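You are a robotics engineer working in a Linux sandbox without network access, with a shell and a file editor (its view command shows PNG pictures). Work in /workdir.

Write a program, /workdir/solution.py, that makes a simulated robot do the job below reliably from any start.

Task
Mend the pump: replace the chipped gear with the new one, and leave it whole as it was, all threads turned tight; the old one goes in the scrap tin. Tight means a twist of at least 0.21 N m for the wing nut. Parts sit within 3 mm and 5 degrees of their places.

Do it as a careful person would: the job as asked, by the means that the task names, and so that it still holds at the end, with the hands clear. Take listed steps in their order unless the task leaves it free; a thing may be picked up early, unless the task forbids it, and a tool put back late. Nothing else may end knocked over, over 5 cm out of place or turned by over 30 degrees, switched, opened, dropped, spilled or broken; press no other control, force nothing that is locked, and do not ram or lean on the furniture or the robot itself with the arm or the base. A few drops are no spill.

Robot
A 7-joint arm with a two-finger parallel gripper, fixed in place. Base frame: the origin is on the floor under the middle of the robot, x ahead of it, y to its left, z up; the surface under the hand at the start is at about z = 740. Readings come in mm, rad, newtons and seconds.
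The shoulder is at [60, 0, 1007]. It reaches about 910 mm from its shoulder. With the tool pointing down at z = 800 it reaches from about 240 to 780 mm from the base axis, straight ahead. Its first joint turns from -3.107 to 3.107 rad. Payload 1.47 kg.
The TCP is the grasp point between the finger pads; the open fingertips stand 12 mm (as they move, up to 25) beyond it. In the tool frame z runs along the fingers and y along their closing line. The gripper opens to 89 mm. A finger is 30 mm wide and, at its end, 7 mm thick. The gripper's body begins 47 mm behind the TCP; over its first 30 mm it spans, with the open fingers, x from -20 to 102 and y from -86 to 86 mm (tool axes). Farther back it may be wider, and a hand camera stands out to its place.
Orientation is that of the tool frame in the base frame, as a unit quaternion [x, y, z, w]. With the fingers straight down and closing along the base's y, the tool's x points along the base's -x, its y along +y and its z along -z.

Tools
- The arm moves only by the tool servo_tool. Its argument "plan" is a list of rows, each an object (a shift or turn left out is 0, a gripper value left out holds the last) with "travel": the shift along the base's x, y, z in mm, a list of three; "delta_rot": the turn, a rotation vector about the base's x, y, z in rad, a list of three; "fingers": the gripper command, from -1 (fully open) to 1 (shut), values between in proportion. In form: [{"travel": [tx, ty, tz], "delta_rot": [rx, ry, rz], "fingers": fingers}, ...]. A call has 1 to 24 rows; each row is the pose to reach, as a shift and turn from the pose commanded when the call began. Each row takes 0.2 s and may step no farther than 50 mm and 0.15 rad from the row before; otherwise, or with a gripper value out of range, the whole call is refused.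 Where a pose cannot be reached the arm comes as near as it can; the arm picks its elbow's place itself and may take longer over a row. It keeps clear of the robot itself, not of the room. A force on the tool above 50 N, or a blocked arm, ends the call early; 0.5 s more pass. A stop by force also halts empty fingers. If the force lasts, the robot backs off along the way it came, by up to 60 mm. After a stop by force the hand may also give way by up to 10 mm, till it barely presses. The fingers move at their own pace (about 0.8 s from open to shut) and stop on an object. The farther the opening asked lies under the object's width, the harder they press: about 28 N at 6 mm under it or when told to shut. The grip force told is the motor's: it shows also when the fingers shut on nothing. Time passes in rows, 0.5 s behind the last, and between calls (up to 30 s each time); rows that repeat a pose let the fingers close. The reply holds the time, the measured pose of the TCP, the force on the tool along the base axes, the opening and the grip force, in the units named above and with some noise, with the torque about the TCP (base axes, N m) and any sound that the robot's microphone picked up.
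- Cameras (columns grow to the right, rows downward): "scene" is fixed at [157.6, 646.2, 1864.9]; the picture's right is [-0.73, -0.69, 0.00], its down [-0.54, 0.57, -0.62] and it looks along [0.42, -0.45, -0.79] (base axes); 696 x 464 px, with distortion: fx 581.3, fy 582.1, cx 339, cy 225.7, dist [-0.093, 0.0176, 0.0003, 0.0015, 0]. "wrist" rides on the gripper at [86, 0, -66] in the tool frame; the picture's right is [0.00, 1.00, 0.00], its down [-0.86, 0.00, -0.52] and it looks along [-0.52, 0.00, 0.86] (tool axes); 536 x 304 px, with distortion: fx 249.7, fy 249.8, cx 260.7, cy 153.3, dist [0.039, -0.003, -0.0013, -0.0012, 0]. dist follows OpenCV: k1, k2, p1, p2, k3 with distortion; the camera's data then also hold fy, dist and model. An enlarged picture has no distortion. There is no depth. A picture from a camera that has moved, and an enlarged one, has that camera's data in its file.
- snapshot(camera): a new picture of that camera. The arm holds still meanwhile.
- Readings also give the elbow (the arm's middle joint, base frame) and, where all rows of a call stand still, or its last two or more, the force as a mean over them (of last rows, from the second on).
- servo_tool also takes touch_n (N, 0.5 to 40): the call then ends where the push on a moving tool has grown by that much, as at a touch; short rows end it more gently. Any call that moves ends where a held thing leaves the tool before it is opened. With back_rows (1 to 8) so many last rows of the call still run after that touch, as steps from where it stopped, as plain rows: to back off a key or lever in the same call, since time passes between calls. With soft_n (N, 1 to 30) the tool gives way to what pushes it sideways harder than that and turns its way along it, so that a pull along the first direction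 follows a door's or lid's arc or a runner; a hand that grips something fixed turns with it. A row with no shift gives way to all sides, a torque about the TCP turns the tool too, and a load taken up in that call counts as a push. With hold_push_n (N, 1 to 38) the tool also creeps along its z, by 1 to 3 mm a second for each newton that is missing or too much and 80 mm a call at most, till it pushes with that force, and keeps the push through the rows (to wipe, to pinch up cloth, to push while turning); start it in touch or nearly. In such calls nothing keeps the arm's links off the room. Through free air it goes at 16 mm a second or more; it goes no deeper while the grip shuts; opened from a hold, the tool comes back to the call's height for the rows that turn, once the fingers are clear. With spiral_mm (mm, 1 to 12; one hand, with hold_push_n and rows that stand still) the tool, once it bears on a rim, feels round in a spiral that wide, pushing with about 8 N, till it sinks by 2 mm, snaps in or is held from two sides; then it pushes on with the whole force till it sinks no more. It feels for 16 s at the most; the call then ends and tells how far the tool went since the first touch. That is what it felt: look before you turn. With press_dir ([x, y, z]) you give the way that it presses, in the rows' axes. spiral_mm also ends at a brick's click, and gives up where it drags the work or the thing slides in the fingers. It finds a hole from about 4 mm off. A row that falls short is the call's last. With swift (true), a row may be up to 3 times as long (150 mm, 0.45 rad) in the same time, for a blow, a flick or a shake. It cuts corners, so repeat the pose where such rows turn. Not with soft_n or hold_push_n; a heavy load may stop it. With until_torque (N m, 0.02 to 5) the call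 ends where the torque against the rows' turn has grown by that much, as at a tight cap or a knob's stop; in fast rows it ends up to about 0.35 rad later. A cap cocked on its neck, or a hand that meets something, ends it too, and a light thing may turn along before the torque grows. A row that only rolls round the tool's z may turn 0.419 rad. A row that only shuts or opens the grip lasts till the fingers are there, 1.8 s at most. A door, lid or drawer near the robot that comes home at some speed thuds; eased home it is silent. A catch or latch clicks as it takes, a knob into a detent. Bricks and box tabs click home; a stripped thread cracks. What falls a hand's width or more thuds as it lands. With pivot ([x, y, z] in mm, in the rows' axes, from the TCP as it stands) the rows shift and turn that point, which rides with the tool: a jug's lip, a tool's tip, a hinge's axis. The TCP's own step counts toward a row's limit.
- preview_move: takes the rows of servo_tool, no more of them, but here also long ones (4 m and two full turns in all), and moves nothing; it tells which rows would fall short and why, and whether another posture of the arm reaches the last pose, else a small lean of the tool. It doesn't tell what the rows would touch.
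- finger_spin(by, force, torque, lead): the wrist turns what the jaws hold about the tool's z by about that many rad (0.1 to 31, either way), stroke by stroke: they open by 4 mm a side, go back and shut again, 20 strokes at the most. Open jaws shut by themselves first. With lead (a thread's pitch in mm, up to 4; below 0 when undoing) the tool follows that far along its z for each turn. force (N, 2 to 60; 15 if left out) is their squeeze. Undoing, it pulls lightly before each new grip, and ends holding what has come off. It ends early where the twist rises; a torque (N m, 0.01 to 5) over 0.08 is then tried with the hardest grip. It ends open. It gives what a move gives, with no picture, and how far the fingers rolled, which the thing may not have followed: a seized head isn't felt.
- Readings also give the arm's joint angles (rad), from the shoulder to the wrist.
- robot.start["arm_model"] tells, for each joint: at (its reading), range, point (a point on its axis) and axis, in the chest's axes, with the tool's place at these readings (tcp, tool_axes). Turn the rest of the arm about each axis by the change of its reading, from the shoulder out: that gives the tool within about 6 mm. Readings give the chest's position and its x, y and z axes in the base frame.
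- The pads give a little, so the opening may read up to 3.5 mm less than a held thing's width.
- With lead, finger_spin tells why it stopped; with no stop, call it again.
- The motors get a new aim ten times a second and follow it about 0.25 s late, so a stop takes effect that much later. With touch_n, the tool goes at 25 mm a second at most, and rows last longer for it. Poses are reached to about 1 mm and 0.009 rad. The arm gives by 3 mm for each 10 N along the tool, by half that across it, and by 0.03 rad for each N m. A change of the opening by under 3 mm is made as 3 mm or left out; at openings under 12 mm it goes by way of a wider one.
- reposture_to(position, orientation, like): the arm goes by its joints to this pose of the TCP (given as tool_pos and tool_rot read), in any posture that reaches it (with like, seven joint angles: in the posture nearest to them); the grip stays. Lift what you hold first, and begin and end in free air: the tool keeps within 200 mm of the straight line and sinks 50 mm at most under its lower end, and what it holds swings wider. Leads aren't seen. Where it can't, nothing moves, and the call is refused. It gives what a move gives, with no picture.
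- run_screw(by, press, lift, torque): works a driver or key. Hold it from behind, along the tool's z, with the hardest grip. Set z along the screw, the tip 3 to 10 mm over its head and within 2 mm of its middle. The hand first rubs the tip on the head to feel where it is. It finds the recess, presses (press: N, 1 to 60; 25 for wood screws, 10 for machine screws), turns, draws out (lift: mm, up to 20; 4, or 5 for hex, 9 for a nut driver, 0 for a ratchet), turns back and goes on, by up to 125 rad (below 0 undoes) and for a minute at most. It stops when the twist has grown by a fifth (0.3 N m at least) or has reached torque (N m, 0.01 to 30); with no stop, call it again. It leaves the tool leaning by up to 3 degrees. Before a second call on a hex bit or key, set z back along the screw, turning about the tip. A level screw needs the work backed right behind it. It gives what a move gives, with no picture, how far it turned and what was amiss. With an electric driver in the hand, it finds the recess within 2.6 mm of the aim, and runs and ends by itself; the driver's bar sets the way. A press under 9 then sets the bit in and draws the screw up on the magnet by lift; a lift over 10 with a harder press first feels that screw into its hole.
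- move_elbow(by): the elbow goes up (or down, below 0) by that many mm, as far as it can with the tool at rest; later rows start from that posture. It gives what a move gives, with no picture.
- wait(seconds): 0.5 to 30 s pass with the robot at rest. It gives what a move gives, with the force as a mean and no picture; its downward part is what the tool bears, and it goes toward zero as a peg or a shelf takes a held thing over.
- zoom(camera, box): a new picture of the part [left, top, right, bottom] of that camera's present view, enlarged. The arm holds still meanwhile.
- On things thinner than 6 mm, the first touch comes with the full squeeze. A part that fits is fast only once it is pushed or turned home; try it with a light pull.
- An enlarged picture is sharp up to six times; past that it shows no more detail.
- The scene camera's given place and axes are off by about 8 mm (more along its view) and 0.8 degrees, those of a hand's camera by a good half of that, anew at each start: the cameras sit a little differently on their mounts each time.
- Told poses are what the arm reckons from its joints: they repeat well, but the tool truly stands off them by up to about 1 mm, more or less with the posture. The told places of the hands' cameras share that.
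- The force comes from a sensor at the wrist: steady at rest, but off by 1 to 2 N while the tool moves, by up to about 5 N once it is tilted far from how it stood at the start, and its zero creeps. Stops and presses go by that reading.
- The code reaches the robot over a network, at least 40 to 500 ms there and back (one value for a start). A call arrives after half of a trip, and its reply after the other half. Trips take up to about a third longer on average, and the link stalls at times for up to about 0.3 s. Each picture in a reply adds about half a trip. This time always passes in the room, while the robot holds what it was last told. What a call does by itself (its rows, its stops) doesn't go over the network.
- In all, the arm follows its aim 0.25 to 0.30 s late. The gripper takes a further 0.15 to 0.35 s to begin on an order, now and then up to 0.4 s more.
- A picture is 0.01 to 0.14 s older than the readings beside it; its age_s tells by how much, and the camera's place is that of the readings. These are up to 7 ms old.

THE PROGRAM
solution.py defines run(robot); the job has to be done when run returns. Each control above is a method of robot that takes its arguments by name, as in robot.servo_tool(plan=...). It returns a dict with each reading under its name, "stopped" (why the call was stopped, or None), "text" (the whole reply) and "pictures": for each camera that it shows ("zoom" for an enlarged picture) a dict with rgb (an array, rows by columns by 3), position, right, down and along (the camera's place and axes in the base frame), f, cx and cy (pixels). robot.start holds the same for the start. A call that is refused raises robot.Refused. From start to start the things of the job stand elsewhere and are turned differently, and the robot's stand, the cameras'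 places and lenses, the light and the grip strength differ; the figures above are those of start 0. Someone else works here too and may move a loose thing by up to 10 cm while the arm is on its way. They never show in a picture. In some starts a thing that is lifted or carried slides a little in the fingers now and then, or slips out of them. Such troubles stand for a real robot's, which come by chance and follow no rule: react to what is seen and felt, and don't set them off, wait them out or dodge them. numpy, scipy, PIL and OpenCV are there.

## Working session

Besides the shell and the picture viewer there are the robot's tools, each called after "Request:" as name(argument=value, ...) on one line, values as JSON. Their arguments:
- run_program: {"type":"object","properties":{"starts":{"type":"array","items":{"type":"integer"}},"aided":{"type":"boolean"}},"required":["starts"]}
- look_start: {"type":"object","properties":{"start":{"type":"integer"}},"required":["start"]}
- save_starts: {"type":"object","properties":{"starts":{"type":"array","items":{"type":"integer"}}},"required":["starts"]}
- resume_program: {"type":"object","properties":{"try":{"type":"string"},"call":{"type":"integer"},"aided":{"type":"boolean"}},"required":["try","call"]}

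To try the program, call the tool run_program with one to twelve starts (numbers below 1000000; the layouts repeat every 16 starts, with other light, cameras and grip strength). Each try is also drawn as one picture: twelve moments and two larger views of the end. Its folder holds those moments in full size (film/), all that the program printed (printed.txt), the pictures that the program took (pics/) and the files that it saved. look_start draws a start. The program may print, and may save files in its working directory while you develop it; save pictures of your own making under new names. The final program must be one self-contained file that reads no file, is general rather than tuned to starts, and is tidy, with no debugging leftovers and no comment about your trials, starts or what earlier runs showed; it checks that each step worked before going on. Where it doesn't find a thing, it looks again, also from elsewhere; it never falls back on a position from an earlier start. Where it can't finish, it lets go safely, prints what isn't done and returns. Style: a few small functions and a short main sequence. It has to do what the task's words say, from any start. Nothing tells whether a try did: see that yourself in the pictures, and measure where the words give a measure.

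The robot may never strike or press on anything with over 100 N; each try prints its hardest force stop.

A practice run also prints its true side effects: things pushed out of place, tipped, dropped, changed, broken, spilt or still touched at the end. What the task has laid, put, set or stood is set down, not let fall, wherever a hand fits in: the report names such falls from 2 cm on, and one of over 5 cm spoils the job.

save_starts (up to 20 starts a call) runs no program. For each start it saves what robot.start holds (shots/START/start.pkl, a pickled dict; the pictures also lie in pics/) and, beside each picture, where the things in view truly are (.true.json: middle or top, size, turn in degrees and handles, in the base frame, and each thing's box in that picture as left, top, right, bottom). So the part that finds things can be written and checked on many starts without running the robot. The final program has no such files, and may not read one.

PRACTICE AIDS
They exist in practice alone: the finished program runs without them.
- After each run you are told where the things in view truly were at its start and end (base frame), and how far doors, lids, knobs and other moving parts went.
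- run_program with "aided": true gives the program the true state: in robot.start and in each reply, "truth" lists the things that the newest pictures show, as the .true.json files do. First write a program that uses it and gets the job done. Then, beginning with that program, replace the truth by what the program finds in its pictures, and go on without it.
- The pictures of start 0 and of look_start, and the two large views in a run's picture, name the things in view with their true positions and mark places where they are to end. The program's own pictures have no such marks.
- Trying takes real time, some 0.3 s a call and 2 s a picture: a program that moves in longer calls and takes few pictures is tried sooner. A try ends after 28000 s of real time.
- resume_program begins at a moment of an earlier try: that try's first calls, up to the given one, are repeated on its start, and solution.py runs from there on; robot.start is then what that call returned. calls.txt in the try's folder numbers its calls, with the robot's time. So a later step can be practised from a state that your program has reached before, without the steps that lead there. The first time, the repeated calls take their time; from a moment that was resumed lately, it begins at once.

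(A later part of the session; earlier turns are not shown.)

View /workdir/dev/m1.png

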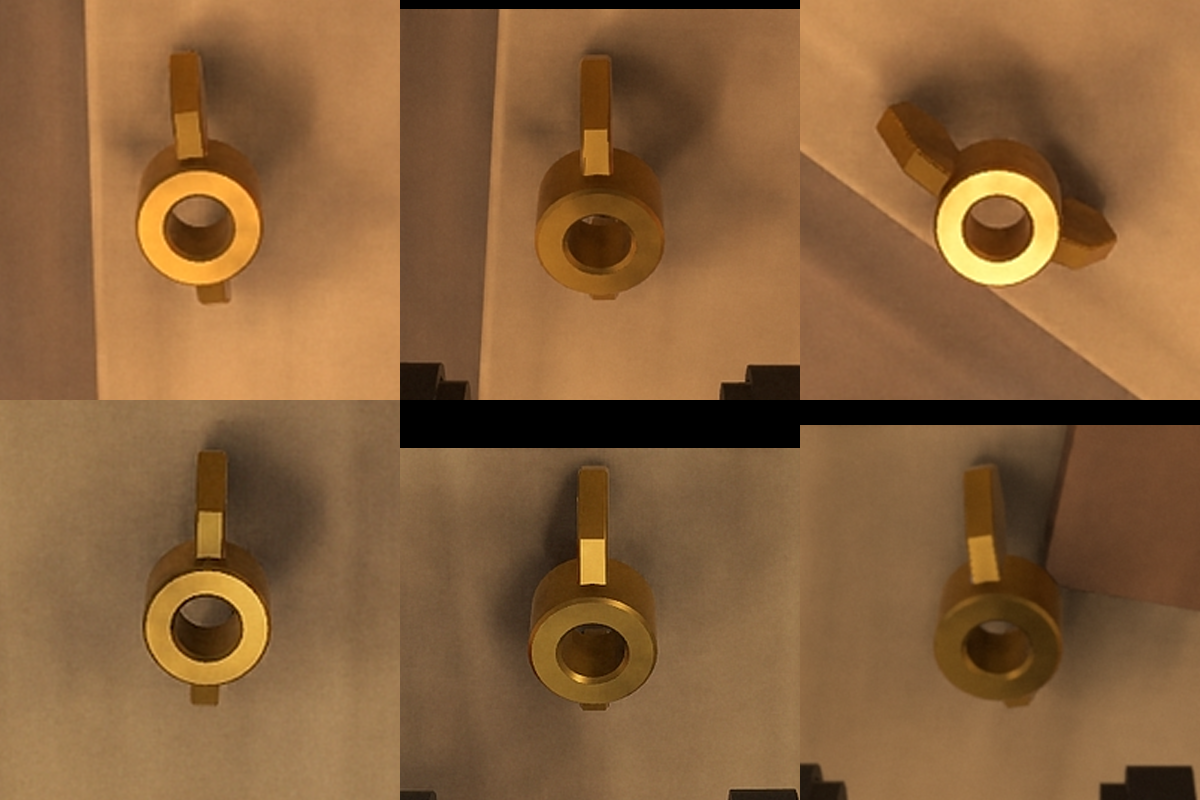

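```bash
cd /workdir; wc -l src/*.py; cat src/geom.py src/parts.py
```

```text
  221 src/finding.py
  169 src/geom.py
  134 src/hand.py
  137 src/job.py
   69 src/parts.py
  288 src/skills.py
  204 src/vision.py
 1222 total
from copy import copy
from itertools import permutations, product

import cv2
import numpy as np
from scipy.spatial import ConvexHull, KDTree
from scipy.spatial.transform import Rotation

PI = np.pi
UP = np.array([0.0, 0.0, 1.0])
FLIP = np.diag([-1.0, 1.0, -1.0, 1.0])      # the tool with its fingers down and its camera towards the robot
inverse = np.linalg.inv


# ---------------------------------------------------------------- poses (4 x 4 matrices, mm and rad)

def pose(at=(0, 0, 0), yaw=0.0, turn=(0, 0, 0)):
    """Turned by yaw about z, then by the rotation vector turn, then shifted to at."""
    matrix = np.eye(4)
    matrix[:3, :3] = cv2.Rodrigues(np.array(turn, float))[0] @ cv2.Rodrigues(UP * yaw)[0]
    matrix[:3, 3] = at
    return matrix


def carry(matrix, points):
    return np.asarray(points, float) @ matrix[:3, :3].T + matrix[:3, 3]


def nudged(matrix, change):
    """The pose shifted by change[:3] and turned about its own origin by change[3:]."""
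    result = pose(matrix[:3, 3] + change[:3], turn=change[3:])
    result[:3, :3] = result[:3, :3] @ matrix[:3, :3]
    return result


def yaw_of(matrix):
    return np.arctan2(matrix[1, 0] - matrix[0, 1], matrix[0, 0] + matrix[1, 1])


def tilt_of(matrix):
    return np.arccos(np.clip(matrix[2, 2], -1, 1))


def wrap(angle, period=2 * PI):
    return (angle + period / 2) % period - period / 2


def unit(vector):
    return vector / (np.linalg.norm(vector, axis=-1, keepdims=True) + 1e-12)


def apart(a, b):
    """Level distance between two points."""
    return np.hypot(a[0] - b[0], a[1] - b[1])


# ---------------------------------------------------------------- shapes

def circle(radius, x=0.0, sides=32):
    angles = np.arange(sides) * 2 * PI / sides
    return np.c_[x + radius * np.cos(angles), radius * np.sin(angles)]


def mirrored(quarter):
    """A whole outline from its part in the first quadrant."""
    half = np.vstack([quarter, np.array(quarter)[::-1] * [-1, 1]])
    return np.vstack([half, -half])


def level(outline, z):
    return np.c_[outline, np.full(len(outline), float(z))]


def prism(outline, low, high):
    return np.vstack([level(outline, low), level(outline, high)])


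def lathe(*profile, x=0.0):
    """A convex turned solid from its (radius, height) pairs."""
    return np.vstack([level(circle(radius, x), z) for radius, z in profile])


def rim(radius, z, x=0.0, facing=1):
    """The edge of a bore in a face that looks up (1) or down (-1)."""
    return level(circle(radius, x), z), facing


def faces_of(corners):
    """The planes of a convex solid, and its edges: both ends and the normals of both faces."""
    hull = ConvexHull(corners)
    normals = hull.equations[:, :3]
    edges = [(*corners[np.delete(hull.simplices[face], k)], normals[face], normals[other])
             for face, neighbours in enumerate(hull.neighbors) for k, other in enumerate(neighbours)
             if other > face and normals[face] @ normals[other] < 0.9999]
    return np.unique(hull.equations.round(5), axis=0), edges


def sampled(edges, spacing):
    """Evenly spread along the edges: the point, the tangent and the normals of both faces."""
    return np.array([(a + (b - a) * (i + 0.5) / count, unit(b - a), left, right) for a, b, left, right in edges
                     for count in [max(1, round(np.linalg.norm(b - a) / spacing))] for i in range(count)])


def flush(samples, planes):
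    """Which edge samples vanish in a face of another solid."""
    depth = samples[:, 0] @ planes[:, :3].T + planes[:, 3]
    return (abs(depth.max(1)) < 0.01) & ((samples[:, 2:] * planes[depth.argmax(1), None, :3]).sum(2).max(1) > 0.9999)


class Shape:
    """Points along the edges of convex solids, and along rims drawn on their level faces."""

    def __init__(self, solids, rims=(), spacing=1.0):
        self.solids, self.rims = list(solids), list(rims)
        self.planes, edges = zip(*map(faces_of, self.solids))
        groups = [sampled(own, spacing) for own in edges]
        for k, other in permutations(range(len(groups)), 2):
            groups[k] = groups[k][~flush(groups[k], self.planes[other])]
        groups += [sampled([(a, b, UP * facing, UP * facing) for a, b in zip(ring, np.roll(ring, 1, axis=0))], spacing)
                   for ring, facing in self.rims]
        self.points, self.tangents, self.left, self.right = np.vstack(groups).transpose(1, 0, 2)
        bend = (self.left * self.right).sum(1)
        self.sharp = (bend < 0.8) | (bend > 0.99995)
        self.corners = np.vstack(self.solids)
        self.centre = (self.corners.min(0) + self.corners.max(0)) / 2
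        self.radius = np.linalg.norm(self.corners - self.centre, axis=1).max()

    def middle(self, where):
        return carry(where, self.centre)

    def lowest(self, where):
        return carry(where, self.corners)[:, 2].min()

    def highest(self, where):
        return carry(where, self.corners)[:, 2].max()

    def contains(self, point):
        return any((planes[:, :3] @ point + planes[:, 3] < 0).all() for planes in self.planes)

    def resting(self, tilt, yaw):
        """The pose in which it lies on the plane z = 0, with its middle over the origin."""
        turned = pose(yaw=yaw) @ pose(turn=(tilt, 0, 0))
        return pose(np.r_[-self.middle(turned)[:2], -self.lowest(turned)]) @ turned

    def hides(self, points, eye):
        """Which of the points lie behind this shape as seen from the eye, all in its own frame."""
        hidden = np.zeros(len(points), bool)
        for planes in self.planes:
            start = points @ planes[:, :3].T + planes[:, 3] + 0.12
            rate = planes[:, :3] @ eye + planes[:, 3] + 0.12 - start
            meet = -start / np.where(rate == 0, 1e-9, rate)
            hidden |= np.where(rate < 0, meet, 0).max(1) < np.where(rate < 0, 1, meet).min(1)
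        return hidden

    def outline(self, eye, most):
        """The edge points that show from the eye, with their tangents."""
        sight = unit(eye - self.points)
        left, right = (sight * self.left).sum(1), (sight * self.right).sum(1)
        drawn = np.flatnonzero(np.where(self.sharp, np.maximum(left, right) > 0, left * right < 0))
        drawn = drawn[np.linspace(0, len(drawn) - 1, min(most, len(drawn))).astype(int)]
        drawn = drawn[~self.hides(self.points[drawn], eye)]
        return self.points[drawn], self.tangents[drawn]


def joined(*placed, spacing=1.0):
    """One shape from (shape, pose) pairs."""
    solids = [carry(where, solid) for shape, where in placed for solid in shape.solids]
    rims = [(carry(where, ring), facing) for shape, where in placed for ring, facing in shape.rims]
    return Shape(solids, rims, spacing)
from geom import *


# ---------------------------------------------------------------- the things of the job (origin at the foot)

def arc(radius, x, y, degrees):
    return np.c_[x + radius * np.cos(np.radians(degrees)), y + radius * np.sin(np.radians(degrees))]


def teeth(low):
    flank = np.array([(12.5, 1.8), (16.5, 2.3), (18.5, 1.8), (20.8, 0.5)])
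    tooth = prism(np.vstack([flank, flank * [1, -1]]), low, 28)
    return [lathe((13, low), (13, 28))] + [carry(pose(yaw=k * PI / 5), tooth) for k in range(10)]


OVAL = mirrored(arc(29, 34, 0, [0, 30, 60, 90]))
WING = np.array([(x, y, z) for x, z in [(5, 9), (8.3, 17), (13, 18), (14.6, 13.2), (10.3, 5), (5.4, 3.5)]
                 for y in (-1.5, 1.5)])
CAP = Shape([lathe((10.5, 0), (10.9, 0.8), (10.9, 14.6), (9.2, 16))], [rim(9.15, 16), rim(5.3, 0, facing=-1)], 0.5)
PULLEY = Shape([lathe((11, 0), (11, 13)), lathe((28, 13), (28, 14), (20, 20)), lathe((20, 20), (28, 26), (28, 28))],
               [rim(5.3, 28), rim(5.3, 0, facing=-1)])
NUT = Shape([lathe((6.6, 0), (6.6, 9.1)), WING, WING * [-1, 1, 1]], [rim(3.6, 9.1), rim(3.6, 0, facing=-1)], 0.5)
COVER = Shape([prism(OVAL, 0, 10), lathe((11, 10), (11, 20), x=18), lathe((10.8, 10), (10.8, 18), (10, 19), x=-18)],
              [rim(5.5, 20, 18), rim(4, 10, 52), rim(4, 10, -52)])
GEAR = Shape([*teeth(8), lathe((3.8, 0), (5, 1.2), (5, 42.8), (3.8, 44))])
DRIVE = Shape(teeth(26))
BODY = Shape([prism(mirrored([(79.7, 49.7)]), 0.5, 9.5), prism(OVAL, 10, 42), lathe((5, 42), (5, 98.5), (3.5, 100), x=18),
              lathe((3, 42), (3, 63), (2, 64), x=52), lathe((3, 42), (3, 63), (2, 64), x=-52)],
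             [(level(mirrored(arc(21.7, 18, 0, range(6, 147, 10))), 42), 1)], 1.5)
TIN = Shape([prism(mirrored(arc(9.8, 52.5, 37.5, [0, 22, 45, 68, 90])), 0, 30)], spacing=2)
FINGER = Shape([prism(mirrored([(15, 3.5)]) + [0, 3.5], -45, 0), prism(mirrored([(15, 7)]) + [0, 7], -60, -13)], spacing=9)


def reach(gap):
    """How far the fingertips stand beyond the TCP at that opening."""
    return np.interp(gap, [0, 8, 14, 22, 30, 40, 56, 70, 89], [24.6, 25.1, 25.5, 25.5, 25.1, 24.3, 21.9, 19, 12.3])


class Thing:
    """period: the turn after which it looks the same (0 if round); tilts: those it can rest at, in degrees;
    side and height: from where it is best seen (the hand's yaw on the pump's, and its height over the thing);
    near: where to search for it; felt: whether it stands upright at a height that is known by touch."""

    def __init__(self, name, shape, period, tilts=(0,), side=PI, height=150):
        self.name, self.shape, self.period, self.side, self.height = name, shape, period, side, height
        self.pose, self.near, self.felt = None, None, False
        self.rests = [shape.resting(np.radians(tilt), yaw) for tilt in tilts
                      for yaw in np.arange(0, 2 * PI if tilt % 180 else period + 0.01, PI / 20)]

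    @property
    def middle(self):
        return self.shape.middle(self.pose)


class Part(Thing):
    """seat: its place on the pump; slide: how far it must rise from there to be free; grip: the opening and
    the fingertips' height over its foot when held from its top; waist: the same when held from its side."""

    def __init__(self, name, shape, period, tilts, seat, slide, grip, waist):
        super().__init__(name, shape, period, tilts, side=PI * (seat[0] >= 0))
        self.seat, self.slide, self.grip, self.waist, self.seated = pose(seat), slide, grip, waist, True

    @property
    def tumbled(self):
        return tilt_of(self.pose) > 0.8

    @property
    def width(self):
        return (self.waist if self.tumbled else self.grip)[0]
```

```bash
cd /workdir; cat src/vision.py src/hand.py
```

```text
from parts import *


# ---------------------------------------------------------------- seeing

COMPASS = circle(1, sides=16)[:8]


def camera_pose(picture):
    axes = np.column_stack([picture[key] for key in ("right", "down", "along")])
    return pose(picture["position"], turn=Rotation.from_matrix(axes).as_rotvec())


def tones_of(rgb):
    """Brightness and two colour contrasts, on a log scale."""
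    red, green, blue = cv2.split(np.log(rgb.astype(np.float32) + 20))
    return cv2.merge([(red + green + blue) / 3, red - blue, 0.8 * (red + blue - 2 * green)])


def fingers(tool, gap):
    return [(FINGER, tool @ pose((0, side * gap / 2, reach(gap)), PI / 2 - side * PI / 2)) for side in (1, -1)]


class View:
    """A picture without distortion, its colour gradients, and the shapes known to stand in the way."""

    def __init__(self, tones, camera, focus, middle, blockers=(), blur=1.0):
        self.tones, self.camera, self.focus, self.middle = tones, camera, focus, np.array(middle)
        self.blockers, self.size = list(blockers), np.array(tones.shape[1::-1])
        smooth = cv2.GaussianBlur(tones, (0, 0), blur)
        dx, dy = (cv2.Sobel(smooth, cv2.CV_32F, k, 1 - k, scale=1 / 8) for k in (1, 0))
        tensor = cv2.merge([(dx * dx).sum(2), (dx * dy).sum(2), (dy * dy).sum(2)])
        self.tensor = np.nan_to_num(tensor)
        self.grain = 2.5 * np.sqrt(np.nanmedian(np.append(tensor[..., 0] + tensor[..., 2], 0))) + 0.004

    @property
    def eye(self):
        return self.camera[:3, 3]

    def project(self, points, camera=None):
        local = carry(inverse(self.camera if camera is None else camera), points)
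        return local[..., :2] / np.maximum(local[..., 2:], 1) * self.focus + self.middle

    def scale(self, point):
        """Pixels per mm at that point."""
        return self.focus / max((point - self.eye) @ self.camera[:3, 2], 1)

    def behind(self, things):
        """The same picture, with those shapes in the way too."""
        view = copy(self)
        view.blockers = self.blockers + things
        return view

    def overhead(self, centre, half, pitch):
        """The level square around centre as seen straight down from the same place, at pitch mm per pixel."""
        steps = np.arange(-half, half, pitch)
        plane = centre + np.stack(np.broadcast_arrays(-steps[None], steps[:, None], 0), -1)
        tones = cv2.GaussianBlur(self.tones, (0, 0), max(0.4 * pitch * self.scale(centre), 0.3))
        for shape, where in self.blockers:
            for solid in shape.solids:
                outline = cv2.convexHull(self.project(carry(where, solid)).clip(-9999, 9999).astype(np.int32))
                cv2.fillConvexPoly(tones, outline, (np.nan,) * 3)
        tones = cv2.remap(tones, self.project(plane).astype(np.float32), None, cv2.INTER_LINEAR,
                          borderValue=(np.nan,) * 3)
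        offset = (self.eye - centre)[:2] * [-1, 1]
        flat = View(tones, pose(self.eye) @ FLIP, (self.eye[2] - centre[2]) / pitch, (half + offset) / pitch, blur=0.7)
        flat.plane = plane
        return flat

    def edges(self, shape, where, most):
        """The shape's visible edge points (its own frame), their pixels and their normals in the picture."""
        points, tangents = shape.outline(carry(inverse(where), self.eye), most)
        placed = carry(where, points)
        pixels = self.project(placed)
        keep = ((pixels > 2) & (pixels < self.size - 3)).all(1)
        for other, other_pose in self.blockers:
            back = inverse(other_pose)
            keep &= ~other.hides(carry(back, placed), carry(back, self.eye))
        along = self.project(carry(where, points + 0.1 * tangents)) - pixels
        return points[keep], pixels[keep], unit(along[keep])[:, ::-1] * [1, -1]

    def strength(self, tensor, normals):
        """Gradient across the normals, and from 0 to 1 how much that looks like an edge."""
        nx, ny = normals[..., 0], normals[..., 1]
        across = np.maximum(tensor[..., 0] * nx * nx + 2 * tensor[..., 1] * nx * ny + tensor[..., 2] * ny * ny, 0)
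        share = across / (tensor[..., 0] + tensor[..., 2] + 1e-9)
        return np.sqrt(across), share ** 3 * across / (across + self.grain ** 2)

    def match(self, pixels, normals, spread):
        """For each edge point the offset along its normal to the likeliest edge, and that edge's quality."""
        steps = np.arange(-int(2.5 * spread + 2), int(2.5 * spread + 2) + 1)
        line = (pixels[:, None] + steps[:, None] * normals[:, None]).astype(np.float32)
        slope, quality = self.strength(cv2.remap(self.tensor, line, None, cv2.INTER_LINEAR), normals[:, None])
        before, here, after = slope[:, :-2], slope[:, 1:-1], slope[:, 2:]
        offsets = steps[1:-1] + 0.5 * (after - before) / np.maximum(2 * here - before - after, 1e-9)
        quality = np.where((here >= before) & (here > after), quality[:, 1:-1], 0)
        best = (quality * np.sqrt(here) * np.exp(-0.5 * (steps[1:-1] / spread) ** 2)).argmax(1)
        rows = np.arange(len(best))
        return np.clip(offsets[rows, best], steps[0], steps[-1]), quality[rows, best]


def weakest(hits, normals, counts):
    """The share of edge points that found an edge, for the direction in which fewest did. hits[k] sums up
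    counts[k] points with the normal normals[k]."""
    weights = (COMPASS[::2] @ normals.T) ** 2
    return (np.tensordot(weights / np.maximum(weights @ counts, 15)[:, None], hits, 1)).min(0)


def score(shape, where, views):
    """From 0 to 1: how much of the shape's outline the views show at that pose."""
    hits, directions = [], []
    for view in views:
        _, pixels, normals = view.edges(shape, where, 900)
        if len(pixels):
            spread = max(0.8, 0.3 * view.scale(where[:3, 3]))
            offsets, quality = view.match(pixels, normals, spread)
            hits += list(quality * np.exp(-0.5 * (offsets / spread) ** 2))
            directions += list(normals)
    return weakest(np.array(hits), np.array(directions), np.ones(len(hits))) if hits else 0.0


def fit(shape, where, views, freedom, start=3.0):
    """Pull the shape's edges onto the pictures' edges, which lie up to about twice start (mm) off. freedom
    holds the expected error of its pose: three shifts and three turns, in the base frame. With six more the
    camera's own pose is refined as well. Returns the pose and the camera's correction."""
    freedom = np.r_[freedom, np.zeros(12 - len(freedom))]
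    total, free = np.zeros(12), np.flatnonzero(freedom)

    def poses(change):
        return nudged(where, change[:6]), pose(change[6:9], turn=change[9:])

    for spread in np.geomspace(start, 0.3, 4 + int(start ** 0.5 * 2)):
        placed, correction = poses(total)
        pairs = []
        for view in views:
            view = copy(view)
            told, view.camera = view.camera, view.camera @ correction
            points, pixels, normals = view.edges(shape, placed, 900)
            if len(points):
                px = max(spread * view.scale(where[:3, 3]), 0.8)
                offsets, quality = view.match(pixels, normals, px)
                pairs.append((view, told, points, normals / px, ((pixels * normals).sum(1) + offsets) / px, quality))
        if not pairs:
            break

        def misfit(change):
            moved, shift = poses(change)
            return np.concatenate([(view.project(carry(moved, points), told @ shift) * normals).sum(1) - aims
                                   for view, told, points, normals, aims, _ in pairs])

        quality, error = np.concatenate([pair[-1] for pair in pairs]), misfit(total)
        slopes = np.column_stack([(misfit(total + 1e-3 * freedom * np.eye(12)[k]) - error) * 1e3 for k in free])
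        step = np.zeros(len(free))
        for _ in range(4):
            weighted = slopes.T * (0.3 * quality / (1 + 4 * (error + slopes @ step) ** 2))
            step = -np.linalg.solve(weighted @ slopes + np.eye(len(free)), weighted @ error + total[free] / freedom[free])
        total[free] += step * freedom[free]
    return poses(total)


def guesses(shape, rests, view, centre, half, count=10):
    """Slide the shape, in each of its resting poses, over the level square around centre: the best places."""
    pitch, margin, tiles = shape.radius / 22, 50, int(np.ceil(half / 55))
    lift = UP * 0.6 * shape.corners[:, 2].max()
    flat = view.overhead(centre + lift, half + margin * pitch, pitch)
    layers = np.array([cv2.GaussianBlur(cv2.dilate(flat.strength(flat.tensor, normal)[1].astype(np.float32), None),
                                        (0, 0), 0.8) for normal in COMPASS])
    layers -= 0.7 * layers.mean(0)
    span, found = int(np.ceil(half / tiles / pitch)), []
    for x, y in product(half * ((2 * np.arange(tiles) + 1) / tiles - 1), repeat=2):
        for rest in rests:
            where = pose(centre + [x, y, 0]) @ rest
            _, pixels, normals = flat.edges(shape, where, 160)
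            turns = np.round(np.arctan2(normals[:, 1], normals[:, 0]) * 8 / PI).astype(int) % 8
            corners = np.clip(np.round(pixels).astype(int) - span, 0, flat.size - 2 * span)
            votes = np.zeros((8, 2 * span, 2 * span), np.float32)
            for k, (u, v) in zip(turns, corners):
                votes[k] += layers[k, v:v + 2 * span, u:u + 2 * span]
            _, best, _, (u, v) = cv2.minMaxLoc(weakest(votes, COMPASS, np.bincount(turns, minlength=8)))
            found.append((best, pose(((span - u) * pitch, (v - span) * pitch, 0)) @ where))
    kept = []
    for _, where in sorted(found, key=lambda pair: -pair[0]):
        near = [other for other in kept if apart(shape.middle(where), shape.middle(other)) < shape.radius]
        if len(near) < 4 and all(np.abs(where - other)[:3, :3].max() > 0.25 for other in near) and len(kept) < count:
            kept.append(where)
    return kept


def standouts(view, centre, half, size):
    """Places around centre where edges of all directions crowd as on a thing of that radius, the likeliest first."""
    flat = view.overhead(centre, half, 1.5)
    xx, xy, yy = cv2.split(cv2.GaussianBlur(np.minimum(flat.tensor, 0.02).clip(-0.02), (0, 0), size / 4))
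    crowd = np.sqrt(np.maximum((xx + yy) / 2 - np.hypot((xx - yy) / 2, xy), 0))
    peaks = (crowd == cv2.dilate(crowd, np.ones((int(size),) * 2))) & (crowd > 0.005)
    places = flat.plane[peaks]
    return places[np.argsort(-crowd[peaks] / (1 + np.linalg.norm(places - centre, axis=1) / half))]


def unevenness(flat, half):
    """For each place of an overhead view: how far the tones vary within half (x, y) mm and stray from the usual."""
    window = np.ones((2 * half[::-1] * flat.scale(flat.plane[0, 0])).astype(int))
    spread = sum(cv2.dilate(cv2.medianBlur(np.nan_to_num(sign * flat.tones, nan=9), 5), window, borderValue=(9,) * 3)
                 for sign in (1, -1))
    return spread.max(2) + np.nan_to_num(abs(flat.tones[..., 1] - np.nanmedian(flat.tones[..., 1])))
from parts import *


# ---------------------------------------------------------------- moving

SHOULDER = np.array([60.0, 0.0, 1007.0])


def state(at, yaw, lean=(0, 0)):
    """A pose of the hand: the TCP, the wrist's yaw (not wrapped) and the lean about x and y."""
    return np.r_[at[:3], yaw, lean[:2]].astype(float)


def tool_pose(of):
    return pose(of[:3], of[3], (*of[4:], 0)) @ FLIP


def state_of(tool, near_yaw):
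    upright = tool @ FLIP
    lean = unit(np.cross(UP, upright[:3, 2])) * tilt_of(upright)
    return state(tool[:3, 3], near_yaw + wrap(yaw_of(upright) - near_yaw), lean)


def raised(of, by):
    return of + [0, 0, by, 0, 0, 0]


def rolled(of, by):
    return of + [0, 0, 0, by, 0, 0]


def backed(of, by):
    """Drawn back along the fingers."""
    return of - np.r_[by * tool_pose(of)[:3, 2], 0, 0, 0]


def bearing(point):
    return np.arctan2(point[1], point[0] - SHOULDER[0])


def wound(of):
    """The same pose with its yaw in the middle of the wrist's range."""
    return rolled(of, wrap(of[3] - bearing(of) + PI) + bearing(of) - PI - of[3])


def eased(of):
    """About the same pose, with its yaw well inside the wrist's range."""
    return state(of, np.clip(wound(of)[3], bearing(of) - 5.9, bearing(of) - 0.3), of[4:])


def overreach(of):
    """By how many mm the wrist would be too far from the shoulder."""
    axis, inward = tool_pose(of)[:3, 2], SHOULDER - backed(of, 247)[:3]
    return np.linalg.norm(inward - 76 * unit(inward - axis * (axis @ inward))) - 642


def drawn_in(of):
    """Shifted towards the robot as far as it takes to reach it."""
    while overreach(of) > 0 and apart(of, SHOULDER) > 300:
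        of = of - np.r_[5 * unit(of[:2] - SHOULDER[:2]), 0, 0, 0, 0]
    return of


class Hand:
    """Keeps the commanded pose and the newest readings, and cuts paths into rows."""

    def __init__(self, robot):
        self.robot, self.reading = robot, robot.start
        self.aim = state_of(self.tool, 0.0)

    @property
    def tool(self):
        return pose(self.reading["tool_pos"], turn=Rotation.from_quat(self.reading["tool_rot"]).as_rotvec())

    @property
    def now(self):
        return state_of(self.tool, self.aim[3])

    @property
    def gap(self):
        return self.reading["finger_gap"]

    def call(self, control, **arguments):
        reply = getattr(self.robot, control)(**arguments)
        if "tool_pos" in reply:
            self.reading = reply
        return reply

    def unfold(self, goal):
        """Go to the goal with the elbow up, from where the whole bench is in reach."""
        self.call("reposture_to", position=goal[:3].tolist(),
                  orientation=Rotation.from_matrix(tool_pose(goal)[:3, :3]).as_quat().tolist(),
                  like=[bearing(goal), 0.1, 0, 1.3, 0, 1.2, bearing(goal) - goal[3] - PI])
        self.aim = goal

    def move(self, *path, step=40.0, roll=0.4, settle=0, **options):
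        """Follow a path of hand states and finger openings (mm). Returns why it ended early, or None."""
        rows, last = [], self.aim
        for item in path:
            if np.isscalar(item):
                rows.append((last, item))
                continue
            change = item - last
            only_rolls = np.abs(np.delete(change, 3)).max() < 1e-6
            turn = (abs(change[3]) + np.hypot(*change[4:])) / (roll if only_rolls else min(roll, 0.14))
            count = int(np.ceil(max(np.linalg.norm(change[:3]) / step, turn, 1e-9)))
            rows += [(last + change * (k + 1) / count, None) for k in range(count)]
            last = item
        rows += [(last, None)] * settle
        while rows:
            count = next((k for k, (row, _) in enumerate(rows[:24]) if abs(row[3] - self.aim[3]) > 3.2), 24)
            trouble = self.send(rows[:count], options)
            if trouble:
                return trouble
            rows = rows[count:]
        return None

    def send(self, rows, options):
        back, plan = tool_pose(self.aim)[:3, :3].T, []
        for row, gap in rows:
            plan.append({"travel": (row - self.aim)[:3].tolist(),
                         "delta_rot": Rotation.from_matrix(tool_pose(row)[:3, :3] @ back).as_rotvec().tolist()})
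            if gap is not None:
                plan[-1]["fingers"] = float(np.clip(1 - 2 * gap / 89, -1, 1))
        reply = self.call("servo_tool", plan=plan, **options)
        trouble = reply["stopped"] or ("out of reach" if "out of reach" in reply["text"] else None)
        line = np.array([self.aim] + [row for row, _ in rows])
        self.aim = line[-1]
        if trouble or "hold_push_n" in options:
            self.aim = state_of(self.tool, (line[:, 3].min() + line[:, 3].max()) / 2)
        if "on the row's line" in reply["text"]:
            line = np.concatenate([np.linspace(a, b, 50) for a, b in zip(line, line[1:])])
            self.aim = line[np.linalg.norm((line - self.aim) * [1, 1, 1, 100, 100, 100], axis=1).argmin()]
        return trouble
```

```bash
cd /workdir; cat src/finding.py
```

```text
from vision import *
from hand import *


# ---------------------------------------------------------------- knowing where things are

FAIR, SURE, CLEAR = 0.26, 0.33, 0.46            # scores: enough where a thing is expected, anywhere, to look no further


class Setback(Exception):
    """A step didn't work out and has to be tried again."""


class Bench:
    """The hand, the things and where they were last seen, and what the hand holds."""

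    def __init__(self, robot):
        self.hand = Hand(robot)
        self.lens = robot.start["pictures"]["wrist"]
        self.mount, self.correction = inverse(self.hand.tool) @ camera_pose(self.lens), np.eye(4)
        self.cap = Part("shaft cap", CAP, 0, (0, 90, 180), (18, 0, 91), 9, (21.6, 2.5), (21.6, 8))
        self.pulley = Part("pulley", PULLEY, 0, (0, 36, 90, 180), (18, 0, 62), 38, (56, 12), (56, 20))
        self.nuts = [Part("wing nut", NUT, PI, (0, 90), (x, 0, 52), 12, (3.2, 11.5), (28.5, 13)) for x in (52, -52)]
        self.cover = Part("cover", COVER, 2 * PI, (0,), (0, 0, 42), 58, (58, 2.5), (58, 5))
        self.old, self.new = (Part(name, GEAR, PI / 5, (0, 27.5, 90, 135), (-18, 0, 14), 28, (10, 30.5), (40.5, 18))
                              for name in ("chipped gear", "new gear"))
        self.new.seated = False
        self.parts = [self.cap, self.pulley, *self.nuts, self.cover, self.old, self.new]
        self.pump = Thing("pump", self.assembly(), 2 * PI, side=-PI / 2, height=105)
        self.tin = Thing("scrap tin", TIN, PI, height=190)
        self.held, self.in_hand, self.charts, self.setbacks = None, None, [], 0

    def assembly(self):
        """The pump with those parts on it that show from outside."""
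        fitted = [(part.shape, part.seat) for part in (self.cap, self.pulley, self.cover) if part.seated]
        return joined((BODY, pose()), *fitted, spacing=1.5)

    def place_parts(self):
        for part in self.parts:
            if part.seated:
                part.pose, part.felt = self.pump.pose @ part.seat, True

    def things(self, but=None):
        """Shapes and poses of all else that is known to be on the bench."""
        others = [thing for thing in (self.pump, self.tin, *self.parts) if thing not in (but, self.held)
                  and thing.pose is not None and not (but is self.pump and thing in self.parts and thing.seated)]
        return [(BODY if thing is self.pump else thing.shape, thing.pose) for thing in others]

    def below(self, point):
        """The place on the bench under that point."""
        return np.r_[point[:2], self.pump.pose[2, 3] - 4]

    def load(self):
        return [(self.held.shape, self.hand.tool @ self.in_hand)] if self.held else []

    # ---- moving among them

    def move(self, *path, **options):
        """As Hand.move, but a stop that wasn't asked for, or a lost load, is a setback."""
        trouble, part = self.hand.move(*path, **options), self.held
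        if part and ("left the tool" in (trouble or "") or self.hand.gap < 0.5 * part.width):
            self.held, part.pose, part.near = None, None, self.below(self.hand.now)
            raise Setback(f"the {part.name} slipped out of the fingers")
        if trouble and (trouble == "out of reach" or not {"touch_n", "until_torque", "hold_push_n"} & set(options)):
            raise Setback(f"the arm stopped: {trouble}")
        return trouble

    def travel(self, goal, *opening):
        """Go to the goal over the top of everything. The hand only turns about the vertical while it is upright."""
        here, goal = self.hand.aim, wound(goal)
        ends = [here, state(here, here[3]), state(goal, goal[3]), goal]
        top = max([shape.highest(where) for shape, where in self.things()], default=900)
        hang = max([30] + [end[2] - self.held.shape.lowest(tool_pose(end) @ self.in_hand) for end in ends if self.held])
        path = [here]
        for end in ends:
            end = drawn_in(raised(end, max(top + hang + 10 - end[2], 0)))
            path += [end] if np.abs((end - path[-1]) * [1, 1, 1, 30, 30, 30]).max() > 2 else []
        self.move(*path[1:], goal, *opening)

    def view_from(self, point, yaw, height, ahead=0.0):
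        """Hold the hand that high above the point and that far short of it, with empty fingers wide open."""
        opening = [89] if not self.held and self.hand.gap < 85 else []
        self.travel(drawn_in(eased(state(carry(pose(point, yaw), (-ahead, 0, height)), yaw))), *opening)

    def side(self, thing):
        """The hand's yaw for looking at the thing and gripping it. It is another one after each setback."""
        return yaw_of(self.pump.pose) + thing.side + (0, -0.9, 0.9, PI)[self.setbacks % 4]

    # ---- looking at them

    def look(self, point=None, half=None):
        """An enlarged wrist picture that shows half mm around the point, or all that the camera sees."""
        size = np.array(self.lens["rgb"].shape[1::-1])
        box = np.r_[0, 0, size]
        if point is not None:
            local = carry(inverse(self.hand.tool @ self.mount @ self.correction), point)
            pixel = local[:2] / max(local[2], 1) * self.lens["f"] + [self.lens["cx"], self.lens["cy"]]
            margin = np.clip(half * self.lens["f"] / max(local[2], 1), 25, size[1] / 2)
            pixel = np.clip(pixel, margin, size - margin)
            box = np.r_[pixel - margin, pixel + margin]
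        picture = self.hand.call("zoom", camera="wrist", box=[int(edge) for edge in box])["pictures"]["zoom"]
        return View(tones_of(picture["rgb"]), camera_pose(picture) @ self.correction, picture["f"],
                    (picture["cx"], picture["cy"]), fingers(self.hand.tool, self.hand.gap) + self.load())

    def refine(self, thing, where, views, felt=False):
        """How surely all the views show the thing at about that pose, and the pose that suits the last one."""
        shape, spin, start = thing.shape, 0.2 if thing.period else 0, thing.shape.radius / 12 + 1
        views = [view.behind([pair for pair in self.things(thing) if pair[0] is not TIN]) for view in views]
        if thing in self.parts and not felt:
            where = fit(shape, where, views, [5, 5, 5, 0.1, 0.1, 0.2], start)[0]
        if tilt_of(where) < 0.08:
            where = pose(shape.middle(where), yaw_of(where)) @ pose(-shape.centre)
            where = fit(shape, where, views, [5, 5, 0 if felt else 3, 0, 0, spin], start)[0]
        fits = [fit(shape, where, [view], [2, 2, 0, 0, 0, spin], 1)[0] for view in views] if views[1:] else [where]
        return min(score(shape, at, [view]) for at, view in zip(fits, views)), fits[-1]

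    def recognise(self, thing, view, centre, half):
        """The score and pose of what looks most like the thing, resting within half mm of centre."""
        found = [self.refine(thing, where, [view]) for where in guesses(thing.shape, thing.rests, view, centre, half)]
        found = [(sure, where) for sure, where in found if not self.taken(thing, where)]
        return max(found, key=lambda pair: pair[0] - 0.03 * tilt_of(pair[1]), default=(0, None))

    def taken(self, thing, where):
        """Whether something else is known to be there."""
        middle = thing.shape.middle(where)
        return thing in self.parts and not self.at_seat(thing, where) and any(
            shape is not TIN and shape.contains(carry(inverse(at), middle))
            or shape is thing.shape and apart(shape.middle(at), middle) < 0.6 * shape.radius
            for shape, at in self.things(thing))

    def at_seat(self, part, where, within=4.0):
        """Whether the part at that pose stands upright in line with its seat."""
        return apart(where[:3, 3], (self.pump.pose @ part.seat)[:3, 3]) < within and tilt_of(where) < 0.15

    def sight(self, thing, least):
        """Look for the thing where it should be, then close by. Returns the view if it was seen."""
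        shape = thing.shape
        view = self.look(thing.middle, shape.radius + 20)
        sure, where = self.refine(thing, thing.pose, [view], thing.felt)
        if sure < CLEAR:
            surer, other = self.recognise(thing, view, np.r_[thing.middle[:2], shape.lowest(thing.pose)], 40)
            if surer > max(SURE, sure + 0.08):
                sure, where, thing.felt = surer, other, False
        if sure < least:
            return None
        thing.pose = where
        return view

    def perches(self, thing):
        """Places on the pump and in the tin where a part may have come to lie."""
        if thing not in self.parts:
            return []
        top = 52 if self.cover.seated else 42
        on_pump = [thing.seat[:3, 3], (40, 0, 10), (-40, 0, 10), (30, 0, top), (-30, 0, top), (18, 0, 90)]
        return [*carry(self.pump.pose, on_pump), *carry(self.tin.pose, [(-25, 0, 4), (25, 0, 4)])]

    def search(self, thing):
        """Look the bench over from several sides, and closer at all that stands out. Yields likely poses."""
        radius, tried = thing.shape.radius, []
        half = max(0.6 * radius + 15, 40)
        for *shift, turn in [(0, 0, -0.3), (0, 0, -1.5), (0, 0, 1.5), (-80, -250, -0.3), (-80, 250, -0.3)]:
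            centre, found = thing.near + [*shift, 0], []
            self.view_from(centre, bearing(centre) + turn, 260, 70)
            places = standouts(self.look().behind(self.things(thing)), centre + UP * 15, 240, min(radius, 60))
            for place in sorted([*places[:8] - UP * 15, *self.perches(thing)], key=lambda at: apart(at, centre)):
                sure, where = self.recognise(thing, self.look(place + UP * 15, 0.8 * radius + half), place, half)
                if sure > FAIR and all(apart(thing.shape.middle(where), other) > 10 for other in tried):
                    found.append((sure, where))
                    if sure > CLEAR:
                        tried.append(thing.shape.middle(where))
                        break
            yield from [where for _, where in sorted(found, key=lambda pair: -pair[0])[:2]]

    def see(self, thing, least=FAIR):
        """Look at the thing from right above, following it if it has shifted. Returns the view if it was seen."""
        for _ in range(3):
            before = thing.middle
            self.view_from(before, self.side(thing), thing.height)
            view = self.sight(thing, least)
            if view is None or apart(before, thing.middle) < 15:
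                return view
        return None

    def find(self, thing):
        """Make sure where the thing is, searching for it with an empty hand if need be. Returns a view of it."""
        last = thing.pose
        if last is not None:
            thing.near = self.below(thing.middle)
            if view := self.see(thing):
                return view
        for where in [] if self.held else self.search(thing):
            thing.pose, thing.felt = where, False
            if view := self.see(thing, SURE):
                return view
            thing.pose = last
        raise Setback(f"the {thing.name} isn't to be seen")

    def inspect(self):
        """Measure how the held part sits in the fingers."""
        shape, tool = self.held.shape, self.hand.tool
        view = self.look(shape.middle(tool @ self.in_hand), shape.radius + 6)
        view.camera, view.blockers = inverse(tool) @ view.camera, fingers(np.eye(4), self.hand.gap)
        fits = [fit(shape, pose((0, 0, slip)) @ self.in_hand, [view], [1, 0.4, 2.5, 0.005, 0.06, 0.1], 2)[0]
                for slip in (0, -3, 3)]
        best = max(fits, key=lambda where: score(shape, where, [view]))
        if score(shape, best, [view]) > FAIR:
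            self.in_hand = best
        if tilt_of(FLIP @ self.in_hand) < 0.07:
            middle = shape.middle(self.in_hand)
            self.in_hand = pose(middle) @ FLIP @ pose(yaw=yaw_of(FLIP @ self.in_hand)) @ pose(-shape.centre)

    def free_spot(self, part):
        """A bare, even place for the part, near the pump and well clear of everything."""
        half = abs(carry(pose(yaw=yaw_of(self.pump.pose)), part.shape.corners)[:, :2]).max(0) + 18
        spread = np.min([unevenness(chart, half)[::5, ::5].ravel() for chart in self.charts], axis=0)
        spots = self.charts[0].plane[::5, ::5].reshape(-1, 3)
        taken = np.vstack([carry(where, shape.points[::20]) for shape, where in self.things()])
        room = KDTree(taken[:, :2]).query(spots[:, :2])[0] - part.shape.radius
        out, away = (np.linalg.norm((spots - point)[:, :2], axis=1) for point in (SHOULDER, self.pump.middle))
        cost = 400 * spread + away + 6 * np.maximum(70 - room, 0) + 10 * np.maximum(abs(out - 480) - 160, 0)
        return spots[np.argsort(cost)[8 * self.setbacks]]
```

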